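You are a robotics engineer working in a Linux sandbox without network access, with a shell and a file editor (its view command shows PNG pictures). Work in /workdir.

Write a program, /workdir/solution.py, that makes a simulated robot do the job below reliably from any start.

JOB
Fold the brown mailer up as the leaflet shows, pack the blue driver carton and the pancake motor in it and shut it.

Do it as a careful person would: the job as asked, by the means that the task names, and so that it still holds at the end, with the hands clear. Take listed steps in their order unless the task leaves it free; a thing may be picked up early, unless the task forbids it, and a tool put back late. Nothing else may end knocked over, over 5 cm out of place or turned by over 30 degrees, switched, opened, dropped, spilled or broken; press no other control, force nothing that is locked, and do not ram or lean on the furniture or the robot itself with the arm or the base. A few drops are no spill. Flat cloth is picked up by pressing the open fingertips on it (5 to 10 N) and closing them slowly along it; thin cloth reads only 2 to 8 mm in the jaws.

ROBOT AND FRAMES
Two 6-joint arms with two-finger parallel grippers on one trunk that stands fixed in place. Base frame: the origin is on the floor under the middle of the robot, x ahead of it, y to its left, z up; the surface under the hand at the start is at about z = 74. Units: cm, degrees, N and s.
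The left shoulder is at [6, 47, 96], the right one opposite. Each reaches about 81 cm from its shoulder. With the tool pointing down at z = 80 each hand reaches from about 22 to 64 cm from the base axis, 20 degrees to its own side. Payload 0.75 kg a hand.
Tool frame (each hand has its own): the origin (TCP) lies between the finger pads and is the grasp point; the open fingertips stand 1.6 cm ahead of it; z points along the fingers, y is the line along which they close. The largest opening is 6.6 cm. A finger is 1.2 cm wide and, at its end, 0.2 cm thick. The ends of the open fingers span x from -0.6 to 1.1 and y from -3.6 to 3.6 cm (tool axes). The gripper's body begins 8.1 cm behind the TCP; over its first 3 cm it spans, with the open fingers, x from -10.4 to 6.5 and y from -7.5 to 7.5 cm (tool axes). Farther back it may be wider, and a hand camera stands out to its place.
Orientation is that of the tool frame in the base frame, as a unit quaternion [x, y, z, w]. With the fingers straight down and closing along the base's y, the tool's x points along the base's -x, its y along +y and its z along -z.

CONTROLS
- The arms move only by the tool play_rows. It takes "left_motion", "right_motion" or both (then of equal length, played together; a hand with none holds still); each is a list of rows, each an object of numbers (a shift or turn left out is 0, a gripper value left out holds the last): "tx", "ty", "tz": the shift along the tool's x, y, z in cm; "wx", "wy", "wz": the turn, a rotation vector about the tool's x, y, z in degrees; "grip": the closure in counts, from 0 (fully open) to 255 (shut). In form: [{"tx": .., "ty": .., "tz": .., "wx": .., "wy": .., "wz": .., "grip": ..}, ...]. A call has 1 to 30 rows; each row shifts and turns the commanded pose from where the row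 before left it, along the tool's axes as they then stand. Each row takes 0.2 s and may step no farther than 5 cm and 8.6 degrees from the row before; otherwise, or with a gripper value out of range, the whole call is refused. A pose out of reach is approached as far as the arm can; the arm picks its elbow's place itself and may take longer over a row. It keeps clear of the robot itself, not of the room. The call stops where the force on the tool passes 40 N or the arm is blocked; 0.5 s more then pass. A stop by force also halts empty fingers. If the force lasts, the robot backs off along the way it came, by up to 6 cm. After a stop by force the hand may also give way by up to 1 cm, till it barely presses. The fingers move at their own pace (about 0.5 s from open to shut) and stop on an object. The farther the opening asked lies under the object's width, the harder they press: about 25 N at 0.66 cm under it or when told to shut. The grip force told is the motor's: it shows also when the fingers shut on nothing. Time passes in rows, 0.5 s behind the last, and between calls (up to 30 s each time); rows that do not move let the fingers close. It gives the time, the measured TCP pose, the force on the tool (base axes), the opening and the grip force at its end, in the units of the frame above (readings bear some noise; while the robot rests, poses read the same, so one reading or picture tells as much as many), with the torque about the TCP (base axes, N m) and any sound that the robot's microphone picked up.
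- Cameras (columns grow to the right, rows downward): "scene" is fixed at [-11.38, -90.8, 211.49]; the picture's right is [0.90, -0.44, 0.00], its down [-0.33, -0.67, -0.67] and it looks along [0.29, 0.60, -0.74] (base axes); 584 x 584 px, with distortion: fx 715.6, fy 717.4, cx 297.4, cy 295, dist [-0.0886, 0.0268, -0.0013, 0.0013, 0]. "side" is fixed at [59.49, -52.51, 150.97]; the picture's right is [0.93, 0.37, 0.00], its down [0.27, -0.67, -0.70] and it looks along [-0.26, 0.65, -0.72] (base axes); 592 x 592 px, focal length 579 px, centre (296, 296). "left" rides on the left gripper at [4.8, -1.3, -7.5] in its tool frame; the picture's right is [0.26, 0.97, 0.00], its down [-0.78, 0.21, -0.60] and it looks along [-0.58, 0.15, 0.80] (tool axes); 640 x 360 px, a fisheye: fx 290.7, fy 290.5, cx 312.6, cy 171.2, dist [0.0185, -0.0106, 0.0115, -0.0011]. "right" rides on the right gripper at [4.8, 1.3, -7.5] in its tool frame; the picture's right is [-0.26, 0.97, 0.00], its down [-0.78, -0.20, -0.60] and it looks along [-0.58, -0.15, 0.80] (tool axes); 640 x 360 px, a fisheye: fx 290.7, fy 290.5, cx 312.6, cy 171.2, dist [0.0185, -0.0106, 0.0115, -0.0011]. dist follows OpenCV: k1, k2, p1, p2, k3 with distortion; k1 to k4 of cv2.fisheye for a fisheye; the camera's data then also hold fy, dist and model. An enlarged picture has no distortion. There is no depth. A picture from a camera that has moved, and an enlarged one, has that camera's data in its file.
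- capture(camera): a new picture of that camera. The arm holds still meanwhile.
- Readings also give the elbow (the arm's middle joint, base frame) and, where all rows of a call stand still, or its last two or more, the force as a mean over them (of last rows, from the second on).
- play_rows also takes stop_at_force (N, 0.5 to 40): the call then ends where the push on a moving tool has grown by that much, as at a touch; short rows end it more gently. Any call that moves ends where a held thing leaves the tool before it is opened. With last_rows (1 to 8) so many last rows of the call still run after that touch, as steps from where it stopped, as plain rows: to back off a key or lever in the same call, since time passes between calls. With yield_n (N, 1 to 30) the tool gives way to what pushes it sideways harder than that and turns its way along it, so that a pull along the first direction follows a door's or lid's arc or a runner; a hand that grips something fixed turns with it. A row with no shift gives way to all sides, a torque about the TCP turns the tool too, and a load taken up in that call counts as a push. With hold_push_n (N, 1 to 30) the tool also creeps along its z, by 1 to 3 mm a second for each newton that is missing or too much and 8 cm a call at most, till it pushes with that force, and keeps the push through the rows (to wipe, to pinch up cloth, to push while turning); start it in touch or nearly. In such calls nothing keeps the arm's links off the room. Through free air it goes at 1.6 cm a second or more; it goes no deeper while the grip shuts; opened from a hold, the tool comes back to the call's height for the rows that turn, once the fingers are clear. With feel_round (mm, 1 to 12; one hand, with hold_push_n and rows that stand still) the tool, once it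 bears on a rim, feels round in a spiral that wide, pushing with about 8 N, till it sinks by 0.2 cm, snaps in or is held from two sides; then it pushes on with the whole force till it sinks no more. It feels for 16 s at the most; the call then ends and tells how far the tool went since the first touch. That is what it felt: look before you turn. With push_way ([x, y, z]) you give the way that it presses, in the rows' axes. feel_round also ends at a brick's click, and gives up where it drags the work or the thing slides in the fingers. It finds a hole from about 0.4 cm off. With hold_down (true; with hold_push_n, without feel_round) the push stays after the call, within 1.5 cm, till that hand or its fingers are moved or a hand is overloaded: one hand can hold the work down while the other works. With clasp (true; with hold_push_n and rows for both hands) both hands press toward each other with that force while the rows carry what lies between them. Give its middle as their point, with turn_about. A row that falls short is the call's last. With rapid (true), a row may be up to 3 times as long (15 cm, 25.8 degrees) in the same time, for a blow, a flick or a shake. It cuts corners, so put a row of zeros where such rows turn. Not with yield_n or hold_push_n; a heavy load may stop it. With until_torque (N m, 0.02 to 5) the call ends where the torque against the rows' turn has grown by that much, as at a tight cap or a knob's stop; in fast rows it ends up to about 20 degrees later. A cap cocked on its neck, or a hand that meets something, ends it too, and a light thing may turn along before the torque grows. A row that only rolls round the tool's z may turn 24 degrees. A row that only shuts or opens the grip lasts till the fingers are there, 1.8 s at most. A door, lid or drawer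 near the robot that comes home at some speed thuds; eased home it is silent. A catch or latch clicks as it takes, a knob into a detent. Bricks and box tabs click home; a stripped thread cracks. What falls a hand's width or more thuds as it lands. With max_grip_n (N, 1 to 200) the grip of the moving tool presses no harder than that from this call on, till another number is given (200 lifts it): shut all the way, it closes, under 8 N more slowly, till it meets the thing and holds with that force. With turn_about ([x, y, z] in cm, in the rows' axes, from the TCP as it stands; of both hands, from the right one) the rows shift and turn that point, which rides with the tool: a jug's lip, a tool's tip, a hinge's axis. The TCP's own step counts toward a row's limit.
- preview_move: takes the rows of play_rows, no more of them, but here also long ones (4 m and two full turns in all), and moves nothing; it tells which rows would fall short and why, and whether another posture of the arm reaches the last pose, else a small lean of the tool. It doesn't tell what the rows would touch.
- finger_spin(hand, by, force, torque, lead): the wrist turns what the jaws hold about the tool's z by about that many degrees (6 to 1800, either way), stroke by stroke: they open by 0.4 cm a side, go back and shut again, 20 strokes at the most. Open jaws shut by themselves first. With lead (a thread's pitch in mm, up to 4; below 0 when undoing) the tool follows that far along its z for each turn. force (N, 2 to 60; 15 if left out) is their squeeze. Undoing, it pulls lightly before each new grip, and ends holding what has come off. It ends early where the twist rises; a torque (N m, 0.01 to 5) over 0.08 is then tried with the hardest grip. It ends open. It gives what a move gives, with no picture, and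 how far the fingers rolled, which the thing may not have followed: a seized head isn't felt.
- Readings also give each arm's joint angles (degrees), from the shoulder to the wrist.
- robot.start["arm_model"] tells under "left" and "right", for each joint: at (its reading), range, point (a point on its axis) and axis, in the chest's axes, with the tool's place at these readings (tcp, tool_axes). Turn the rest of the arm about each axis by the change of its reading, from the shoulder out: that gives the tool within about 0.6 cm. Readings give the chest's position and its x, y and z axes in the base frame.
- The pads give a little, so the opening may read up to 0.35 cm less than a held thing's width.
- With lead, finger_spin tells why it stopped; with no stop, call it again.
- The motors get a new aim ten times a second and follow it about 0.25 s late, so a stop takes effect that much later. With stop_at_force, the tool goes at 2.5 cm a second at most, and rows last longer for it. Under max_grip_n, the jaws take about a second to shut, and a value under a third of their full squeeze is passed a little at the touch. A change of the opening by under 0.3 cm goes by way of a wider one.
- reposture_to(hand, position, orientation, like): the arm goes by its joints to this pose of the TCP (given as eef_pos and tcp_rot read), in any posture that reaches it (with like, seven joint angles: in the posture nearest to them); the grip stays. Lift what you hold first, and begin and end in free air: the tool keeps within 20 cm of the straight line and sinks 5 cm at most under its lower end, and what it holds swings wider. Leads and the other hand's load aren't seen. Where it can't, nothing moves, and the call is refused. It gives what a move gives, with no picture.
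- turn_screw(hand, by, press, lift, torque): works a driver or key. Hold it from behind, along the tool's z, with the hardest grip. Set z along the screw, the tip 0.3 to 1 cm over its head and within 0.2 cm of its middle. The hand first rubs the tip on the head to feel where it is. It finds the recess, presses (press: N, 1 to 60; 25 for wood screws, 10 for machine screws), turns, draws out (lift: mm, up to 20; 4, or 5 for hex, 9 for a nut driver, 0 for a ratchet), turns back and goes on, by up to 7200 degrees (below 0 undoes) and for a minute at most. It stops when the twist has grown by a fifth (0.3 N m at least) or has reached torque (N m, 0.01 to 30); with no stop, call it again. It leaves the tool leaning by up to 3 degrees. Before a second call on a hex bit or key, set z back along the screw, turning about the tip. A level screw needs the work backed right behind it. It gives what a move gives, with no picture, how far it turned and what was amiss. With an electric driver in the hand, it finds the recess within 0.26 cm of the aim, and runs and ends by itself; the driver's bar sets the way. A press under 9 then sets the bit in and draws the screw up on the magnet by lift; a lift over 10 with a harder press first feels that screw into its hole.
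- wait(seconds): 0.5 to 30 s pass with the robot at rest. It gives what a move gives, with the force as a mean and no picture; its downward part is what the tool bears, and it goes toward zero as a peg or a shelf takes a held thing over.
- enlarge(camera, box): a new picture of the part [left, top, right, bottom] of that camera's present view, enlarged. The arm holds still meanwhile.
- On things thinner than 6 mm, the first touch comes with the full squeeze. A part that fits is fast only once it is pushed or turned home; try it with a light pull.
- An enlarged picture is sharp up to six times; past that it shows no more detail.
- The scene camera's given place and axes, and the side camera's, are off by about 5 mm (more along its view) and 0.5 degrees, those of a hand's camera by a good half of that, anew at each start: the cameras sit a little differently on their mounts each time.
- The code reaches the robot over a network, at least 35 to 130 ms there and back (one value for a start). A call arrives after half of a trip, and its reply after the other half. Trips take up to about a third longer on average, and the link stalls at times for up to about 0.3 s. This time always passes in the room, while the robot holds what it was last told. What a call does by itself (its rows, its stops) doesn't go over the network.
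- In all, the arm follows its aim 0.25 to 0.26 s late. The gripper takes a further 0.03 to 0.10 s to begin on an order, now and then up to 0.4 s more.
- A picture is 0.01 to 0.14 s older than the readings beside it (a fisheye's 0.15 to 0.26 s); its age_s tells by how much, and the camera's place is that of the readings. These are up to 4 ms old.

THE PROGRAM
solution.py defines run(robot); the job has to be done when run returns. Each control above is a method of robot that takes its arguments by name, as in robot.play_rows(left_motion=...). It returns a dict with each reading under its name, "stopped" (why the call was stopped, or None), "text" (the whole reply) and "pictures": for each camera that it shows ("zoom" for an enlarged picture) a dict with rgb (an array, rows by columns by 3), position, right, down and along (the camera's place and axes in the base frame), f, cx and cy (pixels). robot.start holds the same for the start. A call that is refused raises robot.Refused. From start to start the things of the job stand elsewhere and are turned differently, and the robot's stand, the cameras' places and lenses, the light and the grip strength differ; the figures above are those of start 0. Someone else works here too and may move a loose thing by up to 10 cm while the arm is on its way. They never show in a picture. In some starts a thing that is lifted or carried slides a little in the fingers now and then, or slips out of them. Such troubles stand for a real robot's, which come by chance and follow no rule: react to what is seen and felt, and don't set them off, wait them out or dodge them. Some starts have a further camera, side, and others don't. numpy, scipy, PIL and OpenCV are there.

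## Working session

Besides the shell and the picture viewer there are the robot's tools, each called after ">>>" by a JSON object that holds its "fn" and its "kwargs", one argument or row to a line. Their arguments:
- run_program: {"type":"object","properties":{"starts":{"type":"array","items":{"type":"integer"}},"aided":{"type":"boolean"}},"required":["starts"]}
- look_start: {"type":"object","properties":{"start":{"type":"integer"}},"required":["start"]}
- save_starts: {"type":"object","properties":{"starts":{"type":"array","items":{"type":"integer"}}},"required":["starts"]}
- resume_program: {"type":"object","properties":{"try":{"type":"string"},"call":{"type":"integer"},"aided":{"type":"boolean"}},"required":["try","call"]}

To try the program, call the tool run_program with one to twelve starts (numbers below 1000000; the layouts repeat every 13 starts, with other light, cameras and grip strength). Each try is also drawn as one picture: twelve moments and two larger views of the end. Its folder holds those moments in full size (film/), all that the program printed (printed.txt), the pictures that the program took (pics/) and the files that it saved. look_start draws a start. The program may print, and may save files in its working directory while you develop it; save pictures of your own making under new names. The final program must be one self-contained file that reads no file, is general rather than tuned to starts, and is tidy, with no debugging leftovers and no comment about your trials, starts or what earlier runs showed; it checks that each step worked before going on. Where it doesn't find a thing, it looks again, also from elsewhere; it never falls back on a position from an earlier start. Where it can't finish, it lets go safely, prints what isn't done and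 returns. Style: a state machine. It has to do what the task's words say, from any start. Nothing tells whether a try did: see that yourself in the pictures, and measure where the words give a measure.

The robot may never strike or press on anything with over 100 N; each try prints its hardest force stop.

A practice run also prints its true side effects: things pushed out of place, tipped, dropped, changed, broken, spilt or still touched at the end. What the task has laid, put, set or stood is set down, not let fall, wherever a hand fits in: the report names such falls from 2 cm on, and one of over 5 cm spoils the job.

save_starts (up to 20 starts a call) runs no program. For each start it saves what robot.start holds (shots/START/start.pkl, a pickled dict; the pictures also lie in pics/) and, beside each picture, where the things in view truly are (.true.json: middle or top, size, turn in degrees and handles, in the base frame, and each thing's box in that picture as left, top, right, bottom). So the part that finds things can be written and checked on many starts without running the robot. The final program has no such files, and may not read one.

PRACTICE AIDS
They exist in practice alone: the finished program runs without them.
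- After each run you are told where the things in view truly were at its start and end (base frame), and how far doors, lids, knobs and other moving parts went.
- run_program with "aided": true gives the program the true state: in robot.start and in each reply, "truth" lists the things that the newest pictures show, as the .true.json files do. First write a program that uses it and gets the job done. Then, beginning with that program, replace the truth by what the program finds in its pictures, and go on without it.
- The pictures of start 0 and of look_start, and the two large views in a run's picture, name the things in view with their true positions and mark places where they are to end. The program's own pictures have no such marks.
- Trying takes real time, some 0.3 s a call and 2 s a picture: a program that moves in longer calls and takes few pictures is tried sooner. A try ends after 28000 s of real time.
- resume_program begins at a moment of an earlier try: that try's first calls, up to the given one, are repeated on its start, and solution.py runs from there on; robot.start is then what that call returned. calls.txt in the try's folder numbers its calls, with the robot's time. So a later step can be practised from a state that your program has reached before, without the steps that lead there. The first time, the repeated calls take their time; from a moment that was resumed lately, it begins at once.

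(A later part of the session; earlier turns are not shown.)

>>> {"fn": "run_program", "kwargs": {
  "starts": [36,37,38,39,40,41,42,43,44,45,46,47],
  "aided": false
}}

```text
start 36: the program ran to its end; ended at 956 s after 395 calls; force stops 0; side effects: none; picture: runs/103_start36/film.png
truly, at the start (base frame, cm): brown mailer middle [31.0, 8.4, 74.1], turned -83.0 degrees; blue driver carton middle [25.1, 45.2, 74.9], turned -5.0 degrees; brown mailer inside top [31.4, 8.5, 74.3], turned -83.0 degrees; pancake motor middle [30.9, -25.5, 74.9], turned -61.0 degrees; brown mailer left back ear middle [38.4, 21.5, 74.1], turned to 0.0 degrees (shut 90.0, open 0.0); brown mailer left inner wall middle [28.7, 28.2, 74.1], turned to 0.0 degrees (shut 90.0, open 0.0); brown mailer left wall top middle [29.1, 24.8, 74.1], turned to 0.0 degrees (shut 90.0, open 0.0); brown mailer left outer wall middle [29.5, 21.3, 74.1], turned to -0.0 degrees (shut 90.0, open 0.0); brown mailer left lid wing middle [47.6, 21.5, 74.1], turned to 0.0 degrees (shut 90.0, open 0.0); brown mailer right outer wall middle [32.5, -4.5, 74.1], turned to -0.0 degrees (shut 90.0, open 0.0); brown mailer right front ear middle [23.5, -4.6, 74.1], turned to -0.0 degrees (shut 90.0, open 0.0); brown mailer right wall top middle [32.9, -7.9, 74.1], turned to 0.0 degrees (shut 90.0, open 0.0); brown mailer right inner wall middle [33.3, -11.4, 74.1], turned to 0.0 degrees (shut 90.0, open 0.0); brown mailer back wall middle [40.0, 9.5, 74.1], turned to -0.0 degrees (shut 90.0, open 0.0); brown mailer left front ear middle [20.7, 19.4, 74.1], turned to -0.0 degrees (shut 90.0, open 0.0); brown mailer front wall middle [22.0, 7.4, 74.1], turned to 0.0 degrees (shut 90.0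, open 0.0)
truly, at the end (base frame, cm): brown mailer middle [32.5, 2.8, 74.1], turned -91.0 degrees; blue driver carton middle [32.4, 5.9, 75.2], turned 178.0 degrees; pancake motor middle [32.6, -0.6, 75.2], turned 119.0 degrees; brown mailer left wall top middle [32.7, 12.3, 80.4], turned to 92.2 degrees (shut 90.0, open 0.0); brown mailer right wall top middle [32.3, -6.7, 80.4], turned to 91.9 degrees (shut 90.0, open 0.0); brown mailer left front ear middle [29.3, 12.4, 77.3], turned to 89.5 degrees (shut 90.0, open 0.0); brown mailer left lid wing middle [32.8, 11.3, 77.9], turned to 94.2 degrees (shut 90.0, open 0.0); brown mailer right front ear middle [28.9, -6.6, 77.3], turned to 89.5 degrees (shut 90.0, open 0.0); brown mailer right lid wing middle [32.4, -5.7, 77.9], turned to 93.9 degrees (shut 90.0, open 0.0); brown mailer left outer wall middle [32.7, 12.7, 77.3], turned to 89.6 degrees (shut 90.0, open 0.0); brown mailer right outer wall middle [32.3, -7.0, 77.3], turned to 89.6 degrees (shut 90.0, open 0.0); brown mailer left inner wall middle [32.7, 12.0, 77.3], turned to 87.1 degrees (shut 90.0, open 0.0); brown mailer right inner wall middle [32.3, -6.3, 77.3], turned to 87.5 degrees (shut 90.0, open 0.0); brown mailer lid middle [32.5, 2.8, 80.2], turned to 91.1 degrees (shut 90.0, open 0.0); brown mailer left back ear middle [35.9, 12.3, 77.1], turned to 89.5 degrees (shut 90.0, open 0.0); brown mailer front wall middle [26.4, 3.0, 77.3], turned to 86.9 degrees (shut 90.0, open 0.0)
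truly, parts that move: brown mailer left back ear turns from 90 (shut) to 0 (open) degrees: 0 at the start, -24.7 to 152.9 on the way, 89.5 at the end; brown mailer left inner wall turns from 90 (shut) to 0 (open) degrees: 0 at the start, 0 to 126.5 on the way, 87.1 at the end; brown mailer left wall top turns from 90 (shut) to 0 (open) degrees: 0 at the start, -0.3 to 94.1 on the way, 92.2 at the end; brown mailer left outer wall turns from 90 (shut) to 0 (open) degrees: -0 at the start, -0 to 90.5 on the way, 89.6 at the end; brown mailer left lid wing turns from 90 (shut) to 0 (open) degrees: 0 at the start, 0 to 162.2 on the way, 94.2 at the end; brown mailer right outer wall turns from 90 (shut) to 0 (open) degrees: -0 at the start, -0.1 to 90.7 on the way, 89.6 at the end; brown mailer right front ear turns from 90 (shut) to 0 (open) degrees: -0 at the start, -40.5 to 158 on the way, 89.5 at the end; brown mailer right wall top turns from 90 (shut) to 0 (open) degrees: 0 at the start, -0.3 to 94.1 on the way, 91.9 at the end

start 37: the program ran to its end; ended at 987 s after 402 calls; force stops 0; side effects: none; picture: runs/103_start37/film.png
truly, at the start (base frame, cm): brown mailer middle [35.2, 6.6, 74.1], turned -110.0 degrees; blue driver carton middle [25.4, 38.6, 74.9], turned -28.0 degrees; brown mailer inside top [35.6, 6.5, 74.3], turned -110.0 degrees; pancake motor middle [31.1, -20.6, 74.9], turned -127.0 degrees; brown mailer right outer wall middle [30.8, -5.6, 74.1], turned to -0.0 degrees (shut 90.0, open 0.0); brown mailer right back ear middle [39.5, -7.8, 74.1], turned to 0.0 degrees (shut 90.0, open 0.0); brown mailer right wall top middle [29.6, -8.9, 74.1], turned to 0.0 degrees (shut 90.0, open 0.0); brown mailer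 back wall middle [43.7, 3.5, 74.1], turned to -0.0 degrees (shut 90.0, open 0.0); brown mailer right inner wall middle [28.5, -12.1, 74.1], turned to 0.0 degrees (shut 90.0, open 0.0); brown mailer right front ear middle [22.7, -1.8, 74.1], turned to -0.0 degrees (shut 90.0, open 0.0); brown mailer left front ear middle [30.9, 21.0, 74.1], turned to -0.0 degrees (shut 90.0, open 0.0); brown mailer left wall top middle [40.8, 22.1, 74.1], turned to 0.0 degrees (shut 90.0, open 0.0); brown mailer left outer wall middle [39.6, 18.8, 74.1], turned to -0.0 degrees (shut 90.0, open 0.0); brown mailer right lid wing middle [48.4, -9.9, 74.1], turned to 0.0 degrees (shut 90.0, open 0.0); brown mailer left inner wall middle [41.9, 25.3, 74.1], turned to 0.0 degrees (shut 90.0, open 0.0); brown mailer front wall middle [26.7, 9.6, 74.1], turned to 0.0 degrees (shut 90.0, open 0.0)
truly, at the end (base frame, cm): brown mailer middle [32.9, 3.1, 74.1], turned -91.0 degrees; blue driver carton middle [32.7, 6.4, 75.2], turned 180.0 degrees; pancake motor middle [32.5, 0.0, 75.2], turned 51.0 degrees; brown mailer left wall top middle [33.0, 12.6, 80.4], turned to 91.8 degrees (shut 90.0, open 0.0); brown mailer right wall top middle [32.8, -6.4, 80.4], turned to 92.0 degrees (shut 90.0, open 0.0); brown mailer left front ear middle [29.5, 12.6, 77.4], turned to 89.5 degrees (shut 90.0, open 0.0); brown mailer right front ear middle [29.3, -6.4, 77.4], turned to 89.5 degrees (shut 90.0, open 0.0); brown mailer left lid wing middle [33.1, 11.7, 77.9], turned to 93.3 degrees (shut 90.0, open 0.0); brown mailer right lid wing middle [32.9, -5.4, 77.9], turned to 94.4 degrees (shut 90.0, open 0.0); brown mailer left outer wall middle [33.0, 13.0, 77.3], turned to 89.6 degrees (shut 90.0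, open 0.0); brown mailer right outer wall middle [32.8, -6.8, 77.3], turned to 89.6 degrees (shut 90.0, open 0.0); brown mailer left inner wall middle [33.0, 12.2, 77.3], turned to 87.6 degrees (shut 90.0, open 0.0); brown mailer right inner wall middle [32.8, -6.0, 77.3], turned to 87.4 degrees (shut 90.0, open 0.0); brown mailer lid middle [33.0, 3.1, 80.2], turned to 91.1 degrees (shut 90.0, open 0.0); brown mailer left back ear middle [36.3, 12.6, 77.1], turned to 89.5 degrees (shut 90.0, open 0.0); brown mailer right back ear middle [36.1, -6.4, 77.1], turned to 89.5 degrees (shut 90.0, open 0.0)
truly, parts that move: brown mailer right outer wall turns from 90 (shut) to 0 (open) degrees: -0 at the start, -0.1 to 91.6 on the way, 89.6 at the end; brown mailer right back ear turns from 90 (shut) to 0 (open) degrees: 0 at the start, -19.3 to 154.1 on the way, 89.5 at the end; brown mailer right wall top turns from 90 (shut) to 0 (open) degrees: 0 at the start, -0.3 to 94 on the way, 92 at the end; brown mailer back wall turns from 90 (shut) to 0 (open) degrees: -0 at the start, -0 to 144.8 on the way, 91.2 at the end; brown mailer right inner wall turns from 90 (shut) to 0 (open) degrees: 0 at the start, 0 to 124.2 on the way, 87.4 at the end; brown mailer right front ear turns from 90 (shut) to 0 (open) degrees: -0 at the start, -31.8 to 155.6 on the way, 89.5 at the end; brown mailer left front ear turns from 90 (shut) to 0 (open) degrees: -0 at the start, -31.8 to 150.6 on the way, 89.5 at the end; brown mailer left wall top turns from 90 (shut) to 0 (open) degrees: 0 at the start, -0.3 to 93.8 on the way, 91.8 at the end

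start 38: the program ran to its end; ended at 972 s after 395 calls; force stops 0; side effects: none; picture: runs/103_start38/film.png
truly, at the start (base frame, cm): brown mailer middle [34.0, 8.1, 74.1], turned -111.0 degrees; blue driver carton middle [34.6, 42.7, 74.9], turned -46.0 degrees; brown mailer inside top [34.4, 8.0, 74.3], turned -111.0 degrees; pancake motor middle [32.8, -19.6, 74.9], turned -107.0 degrees; brown mailer left inner wall middle [41.0, 26.8, 74.1], turned to 0.0 degrees (shut 90.0, open 0.0); brown mailer left wall top middle [39.8, 23.6, 74.1], turned to 0.0 degrees (shut 90.0, open 0.0); brown mailer left outer wall middle [38.6, 20.3, 74.1], turned to -0.0 degrees (shut 90.0, open 0.0); brown mailer left front ear middle [30.0, 22.6, 74.1], turned to -0.0 degrees (shut 90.0, open 0.0); brown mailer right outer wall middle [29.5, -4.0, 74.1], turned to -0.0 degrees (shut 90.0, open 0.0); brown mailer right wall top middle [28.2, -7.3, 74.1], turned to 0.0 degrees (shut 90.0, open 0.0); brown mailer right inner wall middle [27.0, -10.5, 74.1], turned to 0.0 degrees (shut 90.0, open 0.0); brown mailer left back ear middle [46.6, 16.3, 74.1], turned to 0.0 degrees (shut 90.0, open 0.0); brown mailer right front ear middle [21.4, -0.1, 74.1], turned to -0.0 degrees (shut 90.0, open 0.0); brown mailer right back ear middle [38.1, -6.3, 74.1], turned to 0.0 degrees (shut 90.0, open 0.0); brown mailer front wall middle [25.6, 11.3, 74.1], turned to 0.0 degrees (shut 90.0, open 0.0); brown mailer back wall middle [42.5, 4.9, 74.1], turned to -0.0 degrees (shut 90.0, open 0.0)
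truly, at the end (base frame, cm): brown mailer middle [32.4, 2.6, 74.1], turned -90.0 degrees; blue driver carton middle [31.3, 6.1, 75.2], turned 180.0 degrees; brown mailer inside top [32.8, 2.6, 74.3], turned -90.0 degrees; pancake motor middle [31.9, -0.8, 75.2], turned 72.0 degrees; brown mailer left wall top middle [32.5, 12.1, 80.4], turned to 92.9 degrees (shut 90.0, open 0.0); brown mailer right wall top middle [32.3, -6.9, 80.4], turned to 92.3 degrees (shut 90.0, open 0.0); brown mailer left front ear middle [29.0, 12.2, 77.3], turned to 89.5 degrees (shut 90.0, open 0.0); brown mailer right front ear middle [28.8, -6.9, 77.3], turned to 89.5 degrees (shut 90.0, open 0.0); brown mailer left lid wing middle [32.5, 11.2, 77.9], turned to 93.9 degrees (shut 90.0, open 0.0); brown mailer right lid wing middle [32.4, -5.9, 77.9], turned to 93.8 degrees (shut 90.0, open 0.0); brown mailer left outer wall middle [32.5, 12.5, 77.3], turned to 89.6 degrees (shut 90.0, open 0.0); brown mailer left inner wall middle [32.4, 11.8, 77.3], turned to 86.4 degrees (shut 90.0, open 0.0); brown mailer right outer wall middle [32.3, -7.2, 77.3], turned to 89.6 degrees (shut 90.0, open 0.0); brown mailer right inner wall middle [32.3, -6.5, 77.3], turned to 87.1 degrees (shut 90.0, open 0.0); brown mailer left back ear middle [35.7, 12.1, 77.1], turned to 89.5 degrees (shut 90.0, open 0.0); brown mailer lid middle [32.4, 2.6, 80.2], turned to 91.1 degrees (shut 90.0, open 0.0)
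truly, parts that move: brown mailer left inner wall turns from 90 (shut) to 0 (open) degrees: 0 at the start, 0 to 126.8 on the way, 86.4 at the end; brown mailer left wall top turns from 90 (shut) to 0 (open) degrees: 0 at the start, -0.3 to 94.5 on the way, 92.9 at the end; brown mailer left outer wall turns from 90 (shut) to 0 (open) degrees: -0 at the start, -0.1 to 90.6 on the way, 89.6 at the end; brown mailer left front ear turns from 90 (shut) to 0 (open) degrees: -0 at the start, -28.6 to 149.5 on the way, 89.5 at the end; brown mailer right outer wall turns from 90 (shut) to 0 (open) degrees: -0 at the start, -0.1 to 90.7 on the way, 89.6 at the end; brown mailer right wall top turns from 90 (shut) to 0 (open) degrees: 0 at the start, -0.3 to 94.2 on the way, 92.3 at the end; brown mailer right inner wall turns from 90 (shut) to 0 (open) degrees: 0 at the start, 0 to 126 on the way, 87.1 at the end; brown mailer left back ear turns from 90 (shut) to 0 (open) degrees: 0 at the start, -26.3 to 152.4 on the way, 89.5 at the end

start 39: the program ran to its end; ended at 964 s after 390 calls; force stops 0; side effects: none; picture: runs/103_start39/film.png
truly, at the start (base frame, cm): brown mailer middle [34.3, 14.3, 74.1], turned -93.0 degrees; blue driver carton middle [31.2, 41.9, 74.9], turned -10.0 degrees; brown mailer inside top [34.7, 14.3, 74.3], turned -93.0 degrees; pancake motor middle [42.0, -20.8, 74.9], turned -80.0 degrees; brown mailer right wall top middle [33.3, -2.2, 74.1], turned to 0.0 degrees (shut 90.0, open 0.0); brown mailer right outer wall middle [33.5, 1.3, 74.1], turned to -0.0 degrees (shut 90.0, open 0.0); brown mailer right front ear middle [24.6, 2.7, 74.1], turned to -0.0 degrees (shut 90.0, open 0.0); brown mailer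 right inner wall middle [33.1, -5.6, 74.1], turned to 0.0 degrees (shut 90.0, open 0.0); brown mailer left inner wall middle [35.5, 34.2, 74.1], turned to 0.0 degrees (shut 90.0, open 0.0); brown mailer left wall top middle [35.3, 30.7, 74.1], turned to 0.0 degrees (shut 90.0, open 0.0); brown mailer right back ear middle [42.4, 1.6, 74.1], turned to 0.0 degrees (shut 90.0, open 0.0); brown mailer front wall middle [25.3, 14.8, 74.1], turned to 0.0 degrees (shut 90.0, open 0.0); brown mailer left outer wall middle [35.1, 27.3, 74.1], turned to -0.0 degrees (shut 90.0, open 0.0); brown mailer left back ear middle [43.9, 25.8, 74.1], turned to 0.0 degrees (shut 90.0, open 0.0); brown mailer back wall middle [43.3, 13.7, 74.1], turned to -0.0 degrees (shut 90.0, open 0.0); brown mailer left front ear middle [26.1, 26.9, 74.1], turned to -0.0 degrees (shut 90.0, open 0.0)
truly, at the end (base frame, cm): brown mailer middle [32.9, 2.9, 74.1], turned -92.0 degrees; blue driver carton middle [32.7, 6.1, 75.2], turned 178.0 degrees; brown mailer inside top [33.3, 2.9, 74.3], turned -92.0 degrees; pancake motor middle [32.7, -0.4, 75.2], turned 99.0 degrees; brown mailer left wall top middle [33.2, 12.4, 80.4], turned to 92.0 degrees (shut 90.0, open 0.0); brown mailer right wall top middle [32.6, -6.6, 80.4], turned to 92.2 degrees (shut 90.0, open 0.0); brown mailer left front ear middle [29.7, 12.5, 77.4], turned to 89.5 degrees (shut 90.0, open 0.0); brown mailer right front ear middle [29.1, -6.5, 77.4], turned to 89.5 degrees (shut 90.0, open 0.0); brown mailer left lid wing middle [33.2, 11.5, 77.9], turned to 93.4 degrees (shut 90.0, open 0.0); brown mailer right lid wing middle [32.7, -5.6, 77.9], turned to 93.9 degrees (shut 90.0, open 0.0); brown mailer left outer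 wall middle [33.2, 12.8, 77.3], turned to 89.6 degrees (shut 90.0, open 0.0); brown mailer right outer wall middle [32.6, -6.9, 77.3], turned to 89.6 degrees (shut 90.0, open 0.0); brown mailer left inner wall middle [33.2, 12.1, 77.3], turned to 87.4 degrees (shut 90.0, open 0.0); brown mailer right inner wall middle [32.6, -6.2, 77.3], turned to 87.2 degrees (shut 90.0, open 0.0); brown mailer lid middle [32.9, 2.9, 80.2], turned to 91.1 degrees (shut 90.0, open 0.0); brown mailer left back ear middle [36.4, 12.3, 77.1], turned to 89.5 degrees (shut 90.0, open 0.0)
truly, parts that move: brown mailer right wall top turns from 90 (shut) to 0 (open) degrees: 0 at the start, -0.2 to 94.3 on the way, 92.2 at the end; brown mailer right outer wall turns from 90 (shut) to 0 (open) degrees: -0 at the start, -0.1 to 91.1 on the way, 89.6 at the end; brown mailer right front ear turns from 90 (shut) to 0 (open) degrees: -0 at the start, -32.3 to 155 on the way, 89.5 at the end; brown mailer right inner wall turns from 90 (shut) to 0 (open) degrees: 0 at the start, 0 to 124.8 on the way, 87.2 at the end; brown mailer left inner wall turns from 90 (shut) to 0 (open) degrees: 0 at the start, 0 to 124.2 on the way, 87.4 at the end; brown mailer left wall top turns from 90 (shut) to 0 (open) degrees: 0 at the start, -0.3 to 94 on the way, 92 at the end; brown mailer right back ear turns from 90 (shut) to 0 (open) degrees: 0 at the start, -23.6 to 154.1 on the way, 89.5 at the end; brown mailer front wall turns from 90 (shut) to 0 (open) degrees: 0 at the start, 0 to 148.1 on the way, 85.3 at the end

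start 40: the program ran to its end; ended at 1045 s after 423 calls; force stops 0; side effects: none; picture: runs/103_start40/film.png
truly, at the start (base frame, cm): brown mailer middle [33.3, 13.9, 74.1], turned -71.0 degrees; blue driver carton middle [40.8, 40.0, 74.9], turned -6.0 degrees; brown mailer inside top [33.7, 14.1, 74.3], turned -71.0 degrees; pancake motor middle [26.4, -22.8, 74.9], turned -96.0 degrees; brown mailer right front ear middle [28.8, -0.4, 74.1], turned to -0.0 degrees (shut 90.0, open 0.0); brown mailer right outer wall middle [37.5, 1.6, 74.1], turned to -0.0 degrees (shut 90.0, open 0.0); brown mailer left back ear middle [37.8, 28.3, 74.1], turned to 0.0 degrees (shut 90.0, open 0.0); brown mailer right wall top middle [38.6, -1.7, 74.1], turned to 0.0 degrees (shut 90.0, open 0.0); brown mailer front wall middle [24.7, 11.0, 74.1], turned to 0.0 degrees (shut 90.0, open 0.0); brown mailer right inner wall middle [39.8, -4.9, 74.1], turned to 0.0 degrees (shut 90.0, open 0.0); brown mailer left lid wing middle [46.7, 30.2, 74.1], turned to 0.0 degrees (shut 90.0, open 0.0); brown mailer left wall top middle [27.9, 29.5, 74.1], turned to 0.0 degrees (shut 90.0, open 0.0); brown mailer left outer wall middle [29.0, 26.2, 74.1], turned to -0.0 degrees (shut 90.0, open 0.0); brown mailer left inner wall middle [26.8, 32.8, 74.1], turned to 0.0 degrees (shut 90.0, open 0.0); brown mailer back wall middle [41.9, 16.9, 74.1], turned to -0.0 degrees (shut 90.0, open 0.0); brown mailer right back ear middle [45.7, 5.4, 74.1], turned to 0.0 degrees (shut 90.0, open 0.0)
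truly, at the end (base frame, cm): brown mailer middle [32.8, 2.4, 74.1], turned -92.0 degrees; blue driver carton middle [32.7, 5.8, 75.2], turned 176.0 degrees; brown mailer left wall top middle [33.1, 11.9, 80.4], turned to 92.6 degrees (shut 90.0, open 0.0); brown mailer right wall top middle [32.5, -7.1, 80.4], turned to 92.5 degrees (shut 90.0, open 0.0); brown mailer left front ear middle [29.6, 12.0, 77.3], turned to 89.5 degrees (shut 90.0, open 0.0); brown mailer right front ear middle [29.0, -7.0, 77.3], turned to 89.5 degrees (shut 90.0, open 0.0); brown mailer left lid wing middle [33.1, 11.0, 77.9], turned to 93.5 degrees (shut 90.0, open 0.0); brown mailer right lid wing middle [32.6, -6.1, 77.9], turned to 94.1 degrees (shut 90.0, open 0.0); brown mailer left outer wall middle [33.1, 12.3, 77.3], turned to 89.6 degrees (shut 90.0, open 0.0); brown mailer right outer wall middle [32.5, -7.4, 77.3], turned to 89.6 degrees (shut 90.0, open 0.0); brown mailer left inner wall middle [33.1, 11.6, 77.3], turned to 86.7 degrees (shut 90.0, open 0.0); brown mailer right inner wall middle [32.5, -6.7, 77.3], turned to 86.8 degrees (shut 90.0, open 0.0); brown mailer left back ear middle [36.3, 11.8, 77.1], turned to 89.5 degrees (shut 90.0, open 0.0); brown mailer lid middle [32.8, 2.4, 80.2], turned to 91.1 degrees (shut 90.0, open 0.0); brown mailer front wall middle [26.7, 2.6, 77.3], turned to 86.0 degrees (shut 90.0, open 0.0); brown mailer tuck flap middle [27.2, 2.6, 77.2], turned to 88.4 degrees (shut 90.0, open 0.0)
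truly, parts that move: brown mailer right front ear turns from 90 (shut) to 0 (open) degrees: -0 at the start, -30.1 to 157.1 on the way, 89.5 at the end; brown mailer right outer wall turns from 90 (shut) to 0 (open) degrees: -0 at the start, -0.1 to 90.7 on the way, 89.6 at the end; brown mailer left back ear turns from 90 (shut) to 0 (open) degrees: 0 at the start, -25.4 to 152.6 on the way, 89.5 at the end; brown mailer right wall top turns from 90 (shut) to 0 (open) degrees: 0 at the start, -0.2 to 94.6 on the way, 92.5 at the end; brown mailer front wall turns from 90 (shut) to 0 (open) degrees: 0 at the start, 0 to 147.6 on the way, 86 at the end; brown mailer right inner wall turns from 90 (shut) to 0 (open) degrees: 0 at the start, -0.2 to 124.9 on the way, 86.8 at the end; brown mailer left lid wing turns from 90 (shut) to 0 (open) degrees: 0 at the start, 0 to 160 on the way, 93.5 at the end; brown mailer left wall top turns from 90 (shut) to 0 (open) degrees: 0 at the start, -0.3 to 94.1 on the way, 92.6 at the end

start 41: the program ran to its end; ended at 978 s after 393 calls; force stops 0; side effects: none; picture: runs/103_start41/film.png
truly, at the start (base frame, cm): brown mailer middle [33.1, 12.7, 74.1], turned -79.0 degrees; blue driver carton middle [41.2, 46.3, 74.9], turned -14.0 degrees; brown mailer inside top [33.5, 12.8, 74.3], turned -79.0 degrees; pancake motor middle [32.3, -24.1, 74.9], turned -79.0 degrees; brown mailer left inner wall middle [29.3, 32.3, 74.1], turned to 0.0 degrees (shut 90.0, open 0.0); brown mailer left wall top middle [30.0, 28.9, 74.1], turned to 0.0 degrees (shut 90.0, open 0.0); brown mailer left back ear middle [39.6, 26.3, 74.1], turned to 0.0 degrees (shut 90.0, open 0.0); brown mailer left outer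 wall middle [30.6, 25.5, 74.1], turned to -0.0 degrees (shut 90.0, open 0.0); brown mailer right front ear middle [26.6, -0.9, 74.1], turned to -0.0 degrees (shut 90.0, open 0.0); brown mailer right outer wall middle [35.5, -0.1, 74.1], turned to -0.0 degrees (shut 90.0, open 0.0); brown mailer right wall top middle [36.1, -3.5, 74.1], turned to 0.0 degrees (shut 90.0, open 0.0); brown mailer left lid wing middle [48.7, 26.9, 74.1], turned to 0.0 degrees (shut 90.0, open 0.0); brown mailer right inner wall middle [36.8, -6.9, 74.1], turned to 0.0 degrees (shut 90.0, open 0.0); brown mailer left front ear middle [22.0, 22.9, 74.1], turned to -0.0 degrees (shut 90.0, open 0.0); brown mailer front wall middle [24.2, 11.0, 74.1], turned to 0.0 degrees (shut 90.0, open 0.0); brown mailer right back ear middle [44.1, 2.5, 74.1], turned to 0.0 degrees (shut 90.0, open 0.0)
truly, at the end (base frame, cm): brown mailer middle [32.6, 2.7, 74.1], turned -91.0 degrees; blue driver carton middle [32.0, 6.0, 75.2], turned -178.0 degrees; brown mailer inside top [33.0, 2.7, 74.3], turned -91.0 degrees; pancake motor middle [31.9, -0.9, 75.2], turned 100.0 degrees; brown mailer right wall top middle [32.5, -6.8, 80.4], turned to 93.0 degrees (shut 90.0, open 0.0); brown mailer left wall top middle [32.7, 12.3, 80.4], turned to 93.1 degrees (shut 90.0, open 0.0); brown mailer right front ear middle [29.1, -6.7, 77.3], turned to 89.5 degrees (shut 90.0, open 0.0); brown mailer right lid wing middle [32.6, -5.8, 77.9], turned to 93.9 degrees (shut 90.0, open 0.0); brown mailer left front ear middle [29.3, 12.3, 77.3], turned to 89.5 degrees (shut 90.0, open 0.0); brown mailer right outer wall middle [32.5, -7.1, 77.3], turned to 89.6 degrees (shut 90.0, open 0.0); brown mailer left lid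 wing middle [32.8, 11.3, 77.9], turned to 92.8 degrees (shut 90.0, open 0.0); brown mailer right inner wall middle [32.5, -6.4, 77.3], turned to 86.4 degrees (shut 90.0, open 0.0); brown mailer left outer wall middle [32.8, 12.6, 77.3], turned to 89.6 degrees (shut 90.0, open 0.0); brown mailer left inner wall middle [32.7, 11.9, 77.3], turned to 86.3 degrees (shut 90.0, open 0.0); brown mailer lid middle [32.7, 2.7, 80.2], turned to 91.1 degrees (shut 90.0, open 0.0); brown mailer right back ear middle [35.7, -6.8, 77.1], turned to 89.5 degrees (shut 90.0, open 0.0)
truly, parts that move: brown mailer left inner wall turns from 90 (shut) to 0 (open) degrees: 0 at the start, 0 to 125.6 on the way, 86.3 at the end; brown mailer left wall top turns from 90 (shut) to 0 (open) degrees: 0 at the start, -0.4 to 94.7 on the way, 93.1 at the end; brown mailer left back ear turns from 90 (shut) to 0 (open) degrees: 0 at the start, -29.7 to 152.1 on the way, 89.5 at the end; brown mailer left outer wall turns from 90 (shut) to 0 (open) degrees: -0 at the start, -0.1 to 90.5 on the way, 89.6 at the end; brown mailer right front ear turns from 90 (shut) to 0 (open) degrees: -0 at the start, -33.2 to 155.1 on the way, 89.5 at the end; brown mailer right outer wall turns from 90 (shut) to 0 (open) degrees: -0 at the start, -0.1 to 90.6 on the way, 89.6 at the end; brown mailer right wall top turns from 90 (shut) to 0 (open) degrees: 0 at the start, -0.2 to 94.6 on the way, 93 at the end; brown mailer left lid wing turns from 90 (shut) to 0 (open) degrees: 0 at the start, 0 to 159 on the way, 92.8 at the end

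start 42: the program ran to its end; ended at 954 s after 396 calls; force stops 0; side effects: none; picture: runs/103_start42/film.png
truly, at the start (base frame, cm): brown mailer middle [34.7, 8.8, 74.1], turned -60.0 degrees; blue driver carton middle [31.9, 43.7, 74.9], turned -14.0 degrees; brown mailer inside top [35.0, 9.0, 74.3], turned -60.0 degrees; pancake motor middle [43.7, -16.2, 74.9], turned -113.0 degrees; brown mailer right front ear middle [32.9, -6.2, 74.1], turned to -0.0 degrees (shut 90.0, open 0.0); brown mailer right outer wall middle [41.1, -2.5, 74.1], turned to -0.0 degrees (shut 90.0, open 0.0); brown mailer right wall top middle [42.8, -5.6, 74.1], turned to 0.0 degrees (shut 90.0, open 0.0); brown mailer right inner wall middle [44.5, -8.5, 74.1], turned to 0.0 degrees (shut 90.0, open 0.0); brown mailer front wall middle [26.8, 4.3, 74.1], turned to 0.0 degrees (shut 90.0, open 0.0); brown mailer right back ear middle [48.4, 2.6, 74.1], turned to 0.0 degrees (shut 90.0, open 0.0); brown mailer left lid wing middle [44.9, 27.3, 74.1], turned to 0.0 degrees (shut 90.0, open 0.0); brown mailer left back ear middle [36.4, 23.7, 74.1], turned to 0.0 degrees (shut 90.0, open 0.0); brown mailer back wall middle [42.6, 13.2, 74.1], turned to -0.0 degrees (shut 90.0, open 0.0); brown mailer left inner wall middle [24.8, 26.1, 74.1], turned to 0.0 degrees (shut 90.0, open 0.0); brown mailer left wall top middle [26.5, 23.1, 74.1], turned to 0.0 degrees (shut 90.0, open 0.0); brown mailer left outer wall middle [28.2, 20.1, 74.1], turned to -0.0 degrees (shut 90.0, open 0.0)
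truly, at the end (base frame, cm): brown mailer middle [34.0, 2.4, 74.1], turned -90.0 degrees; blue driver carton middle [33.3, 5.7, 75.2], turned -179.0 degrees; pancake motor middle [33.7, -1.2, 75.2], turned 67.0 degrees; brown mailer right wall top middle [33.9, -7.1, 80.4], turned to 92.3 degrees (shut 90.0, open 0.0); brown mailer left wall top middle [34.0, 12.0, 80.4], turned to 92.6 degrees (shut 90.0, open 0.0); brown mailer right front ear middle [30.5, -7.0, 77.3], turned to 89.5 degrees (shut 90.0, open 0.0); brown mailer right lid wing middle [34.0, -6.1, 77.9], turned to 93.6 degrees (shut 90.0, open 0.0); brown mailer left front ear middle [30.6, 12.0, 77.3], turned to 89.5 degrees (shut 90.0, open 0.0); brown mailer left lid wing middle [34.1, 11.0, 77.9], turned to 93.9 degrees (shut 90.0, open 0.0); brown mailer right outer wall middle [33.9, -7.4, 77.3], turned to 89.6 degrees (shut 90.0, open 0.0); brown mailer right inner wall middle [33.9, -6.7, 77.3], turned to 87.1 degrees (shut 90.0, open 0.0); brown mailer left outer wall middle [34.0, 12.3, 77.3], turned to 89.6 degrees (shut 90.0, open 0.0); brown mailer left inner wall middle [34.0, 11.6, 77.3], turned to 86.7 degrees (shut 90.0, open 0.0); brown mailer right back ear middle [37.1, -7.1, 77.1], turned to 89.5 degrees (shut 90.0, open 0.0); brown mailer lid middle [34.0, 2.4, 80.2], turned to 91.1 degrees (shut 90.0, open 0.0); brown mailer left back ear middle [37.2, 11.9, 77.1], turned to 89.5 degrees (shut 90.0, open 0.0)
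truly, parts that move: brown mailer right front ear turns from 90 (shut) to 0 (open) degrees: -0 at the start, -36.8 to 156.4 on the way, 89.5 at the end; brown mailer right outer wall turns from 90 (shut) to 0 (open) degrees: -0 at the start, -0.1 to 90.5 on the way, 89.6 at the end; brown mailer right wall top turns from 90 (shut) to 0 (open) degrees: 0 at the start, -0.3 to 94.1 on the way, 92.3 at the end; brown mailer right inner wall turns from 90 (shut) to 0 (open) degrees: 0 at the start, 0 to 127.1 on the way, 87.1 at the end; brown mailer front wall turns from 90 (shut) to 0 (open) degrees: 0 at the start, 0 to 149.2 on the way, 86.9 at the end; brown mailer right back ear turns from 90 (shut) to 0 (open) degrees: 0 at the start, -38.7 to 152.9 on the way, 89.5 at the end; brown mailer left lid wing turns from 90 (shut) to 0 (open) degrees: 0 at the start, 0 to 161.1 on the way, 93.9 at the end; brown mailer left back ear turns from 90 (shut) to 0 (open) degrees: 0 at the start, -38.7 to 151.7 on the way, 89.5 at the end

start 43: the program ran to its end; ended at 999 s after 412 calls; force stops 0; side effects: none; picture: runs/103_start43/film.png
truly, at the start (base frame, cm): brown mailer middle [34.3, 14.2, 74.1], turned -115.0 degrees; blue driver carton middle [27.7, 45.6, 74.9], turned 10.0 degrees; brown mailer inside top [34.7, 14.0, 74.3], turned -115.0 degrees; pancake motor middle [36.5, -21.3, 74.9], turned -85.0 degrees; brown mailer right outer wall middle [28.8, 2.4, 74.1], turned to -0.0 degrees (shut 90.0, open 0.0); brown mailer right wall top middle [27.3, -0.8, 74.1], turned to 0.0 degrees (shut 90.0, open 0.0); brown mailer right inner wall middle [25.9, -3.9, 74.1], turned to 0.0 degrees (shut 90.0, open 0.0); brown mailer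 right back ear middle [37.3, -0.6, 74.1], turned to 0.0 degrees (shut 90.0, open 0.0); brown mailer right front ear middle [21.1, 6.9, 74.1], turned to -0.0 degrees (shut 90.0, open 0.0); brown mailer back wall middle [42.5, 10.3, 74.1], turned to -0.0 degrees (shut 90.0, open 0.0); brown mailer left inner wall middle [42.7, 32.2, 74.1], turned to 0.0 degrees (shut 90.0, open 0.0); brown mailer right lid wing middle [46.0, -3.5, 74.1], turned to 0.0 degrees (shut 90.0, open 0.0); brown mailer front wall middle [26.1, 18.0, 74.1], turned to 0.0 degrees (shut 90.0, open 0.0); brown mailer left wall top middle [41.3, 29.1, 74.1], turned to 0.0 degrees (shut 90.0, open 0.0); brown mailer left front ear middle [31.3, 28.9, 74.1], turned to -0.0 degrees (shut 90.0, open 0.0); brown mailer left outer wall middle [39.8, 25.9, 74.1], turned to -0.0 degrees (shut 90.0, open 0.0)
truly, at the end (base frame, cm): brown mailer middle [32.5, 3.4, 74.1], turned -92.0 degrees; blue driver carton middle [31.9, 6.6, 75.2], turned 176.0 degrees; brown mailer inside top [32.9, 3.3, 74.3], turned -92.0 degrees; pancake motor middle [31.9, -0.1, 75.2], turned 92.0 degrees; brown mailer left wall top middle [32.9, 12.9, 80.4], turned to 92.1 degrees (shut 90.0, open 0.0); brown mailer right wall top middle [32.1, -6.2, 80.4], turned to 92.5 degrees (shut 90.0, open 0.0); brown mailer left front ear middle [29.4, 13.0, 77.4], turned to 89.5 degrees (shut 90.0, open 0.0); brown mailer right front ear middle [28.6, -6.0, 77.4], turned to 89.5 degrees (shut 90.0, open 0.0); brown mailer left lid wing middle [33.0, 11.9, 77.9], turned to 92.9 degrees (shut 90.0, open 0.0); brown mailer right lid wing middle [32.3, -5.2, 77.9], turned to 93.6 degrees (shut 90.0, open 0.0); brown mailer left outer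 wall middle [32.9, 13.2, 77.3], turned to 89.6 degrees (shut 90.0, open 0.0); brown mailer right outer wall middle [32.1, -6.5, 77.3], turned to 89.6 degrees (shut 90.0, open 0.0); brown mailer left inner wall middle [32.9, 12.5, 77.3], turned to 87.2 degrees (shut 90.0, open 0.0); brown mailer right inner wall middle [32.1, -5.8, 77.3], turned to 86.8 degrees (shut 90.0, open 0.0); brown mailer left back ear middle [36.2, 12.7, 77.1], turned to 89.5 degrees (shut 90.0, open 0.0); brown mailer lid middle [32.6, 3.4, 80.2], turned to 91.6 degrees (shut 90.0, open 0.0)
truly, parts that move: brown mailer right outer wall turns from 90 (shut) to 0 (open) degrees: -0 at the start, -0.1 to 90.8 on the way, 89.6 at the end; brown mailer right wall top turns from 90 (shut) to 0 (open) degrees: 0 at the start, -0.3 to 94.6 on the way, 92.5 at the end; brown mailer right inner wall turns from 90 (shut) to 0 (open) degrees: 0 at the start, 0 to 127.6 on the way, 86.8 at the end; brown mailer right back ear turns from 90 (shut) to 0 (open) degrees: 0 at the start, -25.7 to 153 on the way, 89.5 at the end; brown mailer right front ear turns from 90 (shut) to 0 (open) degrees: -0 at the start, -29.9 to 155.6 on the way, 89.5 at the end; brown mailer back wall turns from 90 (shut) to 0 (open) degrees: -0 at the start, -0 to 147.2 on the way, 90.7 at the end; brown mailer left inner wall turns from 90 (shut) to 0 (open) degrees: 0 at the start, 0 to 125.6 on the way, 87.2 at the end; brown mailer right lid wing turns from 90 (shut) to 0 (open) degrees: 0 at the start, 0 to 160.3 on the way, 93.6 at the end

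start 44: the program ran to its end; ended at 994 s after 403 calls; force stops 0; side effects: none; picture: runs/103_start44/film.png
truly, at the start (base frame, cm): brown mailer middle [35.7, 7.8, 74.1], turned -67.0 degrees; blue driver carton middle [40.0, 30.7, 74.9], turned 13.0 degrees; brown mailer inside top [36.1, 8.0, 74.3], turned -67.0 degrees; pancake motor middle [46.7, -20.7, 74.9], turned -82.0 degrees; brown mailer right front ear middle [32.1, -6.8, 74.1], turned to -0.0 degrees (shut 90.0, open 0.0); brown mailer right wall top middle [42.0, -7.4, 74.1], turned to 0.0 degrees (shut 90.0, open 0.0); brown mailer right outer wall middle [40.7, -4.2, 74.1], turned to -0.0 degrees (shut 90.0, open 0.0); brown mailer right inner wall middle [43.3, -10.6, 74.1], turned to 0.0 degrees (shut 90.0, open 0.0); brown mailer left back ear middle [39.3, 22.5, 74.1], turned to 0.0 degrees (shut 90.0, open 0.0); brown mailer left outer wall middle [30.7, 19.9, 74.1], turned to -0.0 degrees (shut 90.0, open 0.0); brown mailer left wall top middle [29.4, 23.1, 74.1], turned to 0.0 degrees (shut 90.0, open 0.0); brown mailer front wall middle [27.4, 4.4, 74.1], turned to 0.0 degrees (shut 90.0, open 0.0); brown mailer back wall middle [44.1, 11.3, 74.1], turned to -0.0 degrees (shut 90.0, open 0.0); brown mailer left inner wall middle [28.1, 26.2, 74.1], turned to 0.0 degrees (shut 90.0, open 0.0); brown mailer right back ear middle [48.6, 0.1, 74.1], turned to 0.0 degrees (shut 90.0, open 0.0); brown mailer left lid wing middle [48.1, 24.9, 74.1], turned to 0.0 degrees (shut 90.0, open 0.0)
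truly, at the end (base frame, cm): brown mailer middle [32.6, 2.9, 74.1], turned -90.0 degrees; blue driver carton middle [32.2, 6.2, 75.2], turned 179.0 degrees; brown mailer inside top [33.0, 2.9, 74.3], turned -90.0 degrees; pancake motor middle [32.3, -0.6, 75.2], turned 95.0 degrees; brown mailer left wall top middle [32.6, 12.4, 80.4], turned to 92.5 degrees (shut 90.0, open 0.0); brown mailer right wall top middle [32.6, -6.6, 80.4], turned to 92.0 degrees (shut 90.0, open 0.0); brown mailer left front ear middle [29.2, 12.4, 77.3], turned to 89.5 degrees (shut 90.0, open 0.0); brown mailer right front ear middle [29.2, -6.6, 77.3], turned to 89.5 degrees (shut 90.0, open 0.0); brown mailer left lid wing middle [32.7, 11.4, 77.9], turned to 94.1 degrees (shut 90.0, open 0.0); brown mailer right lid wing middle [32.7, -5.7, 77.9], turned to 92.4 degrees (shut 90.0, open 0.0); brown mailer left outer wall middle [32.6, 12.8, 77.3], turned to 89.6 degrees (shut 90.0, open 0.0); brown mailer right outer wall middle [32.6, -6.9, 77.3], turned to 89.6 degrees (shut 90.0, open 0.0); brown mailer left inner wall middle [32.6, 12.0, 77.3], turned to 86.8 degrees (shut 90.0, open 0.0); brown mailer right inner wall middle [32.6, -6.2, 77.3], turned to 87.4 degrees (shut 90.0, open 0.0); brown mailer lid middle [32.7, 2.9, 80.2], turned to 91.1 degrees (shut 90.0, open 0.0); brown mailer left back ear middle [35.9, 12.4, 77.1], turned to 89.5 degrees (shut 90.0, open 0.0)
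truly, parts that move: brown mailer right front ear turns from 90 (shut) to 0 (open) degrees: -0 at the start, -41.6 to 157.9 on the way, 89.5 at the end; brown mailer right wall top turns from 90 (shut) to 0 (open) degrees: 0 at the start, -1.6 to 94.2 on the way, 92 at the end; brown mailer right outer wall turns from 90 (shut) to 0 (open) degrees: -0 at the start, -0.1 to 90.7 on the way, 89.6 at the end; brown mailer right inner wall turns from 90 (shut) to 0 (open) degrees: 0 at the start, -0.2 to 124 on the way, 87.4 at the end; brown mailer left back ear turns from 90 (shut) to 0 (open) degrees: 0 at the start, -18.3 to 152.8 on the way, 89.5 at the end; brown mailer left outer wall turns from 90 (shut) to 0 (open) degrees: -0 at the start, -0 to 90.5 on the way, 89.6 at the end; brown mailer left wall top turns from 90 (shut) to 0 (open) degrees: 0 at the start, -0.3 to 94.5 on the way, 92.5 at the end; brown mailer front wall turns from 90 (shut) to 0 (open) degrees: 0 at the start, 0 to 150.4 on the way, 87.5 at the end

start 45: the program ran to its end; ended at 971 s after 390 calls; force stops 0; side effects: none; picture: runs/103_start45/film.png
truly, at the start (base frame, cm): brown mailer middle [31.0, 6.8, 74.1], turned -86.0 degrees; blue driver carton middle [45.3, 41.7, 74.9], turned -26.0 degrees; brown mailer inside top [31.4, 6.8, 74.3], turned -86.0 degrees; pancake motor middle [29.5, -22.6, 74.9], turned -91.0 degrees; brown mailer right outer wall middle [32.0, -6.2, 74.1], turned to -0.0 degrees (shut 90.0, open 0.0); brown mailer right wall top middle [32.3, -9.7, 74.1], turned to 0.0 degrees (shut 90.0, open 0.0); brown mailer right back ear middle [40.8, -4.6, 74.1], turned to 0.0 degrees (shut 90.0, open 0.0); brown mailer right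 inner wall middle [32.5, -13.1, 74.1], turned to 0.0 degrees (shut 90.0, open 0.0); brown mailer left back ear middle [39.0, 19.5, 74.1], turned to 0.0 degrees (shut 90.0, open 0.0); brown mailer right front ear middle [23.0, -6.0, 74.1], turned to -0.0 degrees (shut 90.0, open 0.0); brown mailer left outer wall middle [30.0, 19.7, 74.1], turned to -0.0 degrees (shut 90.0, open 0.0); brown mailer left wall top middle [29.8, 23.2, 74.1], turned to 0.0 degrees (shut 90.0, open 0.0); brown mailer left inner wall middle [29.5, 26.6, 74.1], turned to 0.0 degrees (shut 90.0, open 0.0); brown mailer back wall middle [40.0, 7.5, 74.1], turned to -0.0 degrees (shut 90.0, open 0.0); brown mailer right lid wing middle [49.8, -2.9, 74.1], turned to 0.0 degrees (shut 90.0, open 0.0); brown mailer left lid wing middle [48.1, 19.1, 74.1], turned to 0.0 degrees (shut 90.0, open 0.0)
truly, at the end (base frame, cm): brown mailer middle [32.0, 2.6, 74.1], turned -91.0 degrees; blue driver carton middle [31.5, 5.7, 75.2], turned 180.0 degrees; brown mailer inside top [32.4, 2.5, 74.3], turned -91.0 degrees; pancake motor middle [32.2, -1.0, 75.2], turned 87.0 degrees; brown mailer left wall top middle [32.2, 12.1, 80.4], turned to 92.2 degrees (shut 90.0, open 0.0); brown mailer right wall top middle [31.9, -7.0, 80.4], turned to 91.8 degrees (shut 90.0, open 0.0); brown mailer left front ear middle [28.7, 12.1, 77.4], turned to 89.5 degrees (shut 90.0, open 0.0); brown mailer right front ear middle [28.4, -6.9, 77.4], turned to 89.5 degrees (shut 90.0, open 0.0); brown mailer left lid wing middle [32.4, 11.1, 77.9], turned to 93.3 degrees (shut 90.0, open 0.0); brown mailer right lid wing middle [32.1, -6.0, 77.9], turned to 92.9 degrees (shut 90.0, open 0.0); brown mailer left outer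 wall middle [32.2, 12.4, 77.3], turned to 89.6 degrees (shut 90.0, open 0.0); brown mailer right outer wall middle [31.9, -7.3, 77.3], turned to 89.6 degrees (shut 90.0, open 0.0); brown mailer left inner wall middle [32.2, 11.7, 77.3], turned to 87.1 degrees (shut 90.0, open 0.0); brown mailer right inner wall middle [31.9, -6.6, 77.3], turned to 87.5 degrees (shut 90.0, open 0.0); brown mailer left back ear middle [35.5, 12.0, 77.2], turned to 89.5 degrees (shut 90.0, open 0.0); brown mailer lid middle [32.2, 2.5, 80.2], turned to 92.4 degrees (shut 90.0, open 0.0)
truly, parts that move: brown mailer right outer wall turns from 90 (shut) to 0 (open) degrees: -0 at the start, -0.1 to 90.8 on the way, 89.6 at the end; brown mailer right wall top turns from 90 (shut) to 0 (open) degrees: 0 at the start, -0.3 to 94.1 on the way, 91.8 at the end; brown mailer right back ear turns from 90 (shut) to 0 (open) degrees: 0 at the start, -23.1 to 152.9 on the way, 89.5 at the end; brown mailer right inner wall turns from 90 (shut) to 0 (open) degrees: 0 at the start, 0 to 126.7 on the way, 87.5 at the end; brown mailer left back ear turns from 90 (shut) to 0 (open) degrees: 0 at the start, -23.1 to 152.8 on the way, 89.5 at the end; brown mailer right front ear turns from 90 (shut) to 0 (open) degrees: -0 at the start, -28.6 to 155.6 on the way, 89.5 at the end; brown mailer left outer wall turns from 90 (shut) to 0 (open) degrees: -0 at the start, -0 to 91.1 on the way, 89.6 at the end; brown mailer left wall top turns from 90 (shut) to 0 (open) degrees: 0 at the start, -0.3 to 94.2 on the way, 92.2 at the end

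start 46: the program ran to its end; ended at 955 s after 391 calls; force stops 0; side effects: none; picture: runs/103_start46/film.png
truly, at the start (base frame, cm): brown mailer middle [30.1, 9.2, 74.1], turned -80.0 degrees; blue driver carton middle [46.9, 43.0, 74.9], turned -20.0 degrees; brown mailer inside top [30.5, 9.3, 74.3], turned -80.0 degrees; pancake motor middle [35.3, -25.2, 74.9], turned -84.0 degrees; brown mailer left lid wing middle [45.8, 23.3, 74.1], turned to 0.0 degrees (shut 90.0, open 0.0); brown mailer right outer wall middle [32.4, -3.6, 74.1], turned to -0.0 degrees (shut 90.0, open 0.0); brown mailer right wall top middle [33.0, -7.0, 74.1], turned to 0.0 degrees (shut 90.0, open 0.0); brown mailer right front ear middle [23.5, -4.3, 74.1], turned to -0.0 degrees (shut 90.0, open 0.0); brown mailer left back ear middle [36.7, 22.7, 74.1], turned to 0.0 degrees (shut 90.0, open 0.0); brown mailer right inner wall middle [33.7, -10.4, 74.1], turned to 0.0 degrees (shut 90.0, open 0.0); brown mailer left inner wall middle [26.5, 28.8, 74.1], turned to 0.0 degrees (shut 90.0, open 0.0); brown mailer right back ear middle [41.0, -1.1, 74.1], turned to 0.0 degrees (shut 90.0, open 0.0); brown mailer left wall top middle [27.2, 25.4, 74.1], turned to 0.0 degrees (shut 90.0, open 0.0); brown mailer front wall middle [21.2, 7.6, 74.1], turned to 0.0 degrees (shut 90.0, open 0.0); brown mailer left outer wall middle [27.8, 22.0, 74.1], turned to -0.0 degrees (shut 90.0, open 0.0); brown mailer back wall middle [39.0, 10.8, 74.1], turned to -0.0 degrees (shut 90.0, open 0.0)
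truly, at the end (base frame, cm): brown mailer middle [32.9, 2.7, 74.1], turned -92.0 degrees; blue driver carton middle [32.7, 6.0, 75.2], turned 176.0 degrees; brown mailer inside top [33.3, 2.6, 74.3], turned -92.0 degrees; pancake motor middle [32.5, -0.7, 75.2], turned 95.0 degrees; brown mailer left wall top middle [33.2, 12.2, 80.4], turned to 92.2 degrees (shut 90.0, open 0.0); brown mailer right wall top middle [32.5, -6.9, 80.4], turned to 92.5 degrees (shut 90.0, open 0.0); brown mailer left front ear middle [29.7, 12.3, 77.4], turned to 89.5 degrees (shut 90.0, open 0.0); brown mailer right front ear middle [29.0, -6.7, 77.4], turned to 89.5 degrees (shut 90.0, open 0.0); brown mailer right lid wing middle [32.6, -5.9, 77.9], turned to 93.0 degrees (shut 90.0, open 0.0); brown mailer left lid wing middle [33.3, 11.2, 77.9], turned to 94.2 degrees (shut 90.0, open 0.0); brown mailer right outer wall middle [32.5, -7.2, 77.3], turned to 89.6 degrees (shut 90.0, open 0.0); brown mailer left outer wall middle [33.2, 12.5, 77.3], turned to 89.6 degrees (shut 90.0, open 0.0); brown mailer left inner wall middle [33.2, 11.8, 77.3], turned to 87.1 degrees (shut 90.0, open 0.0); brown mailer right inner wall middle [32.5, -6.5, 77.3], turned to 86.8 degrees (shut 90.0, open 0.0); brown mailer lid middle [32.9, 2.7, 80.2], turned to 91.3 degrees (shut 90.0, open 0.0); brown mailer right back ear middle [35.7, -7.0, 77.1], turned to 89.5 degrees (shut 90.0, open 0.0)
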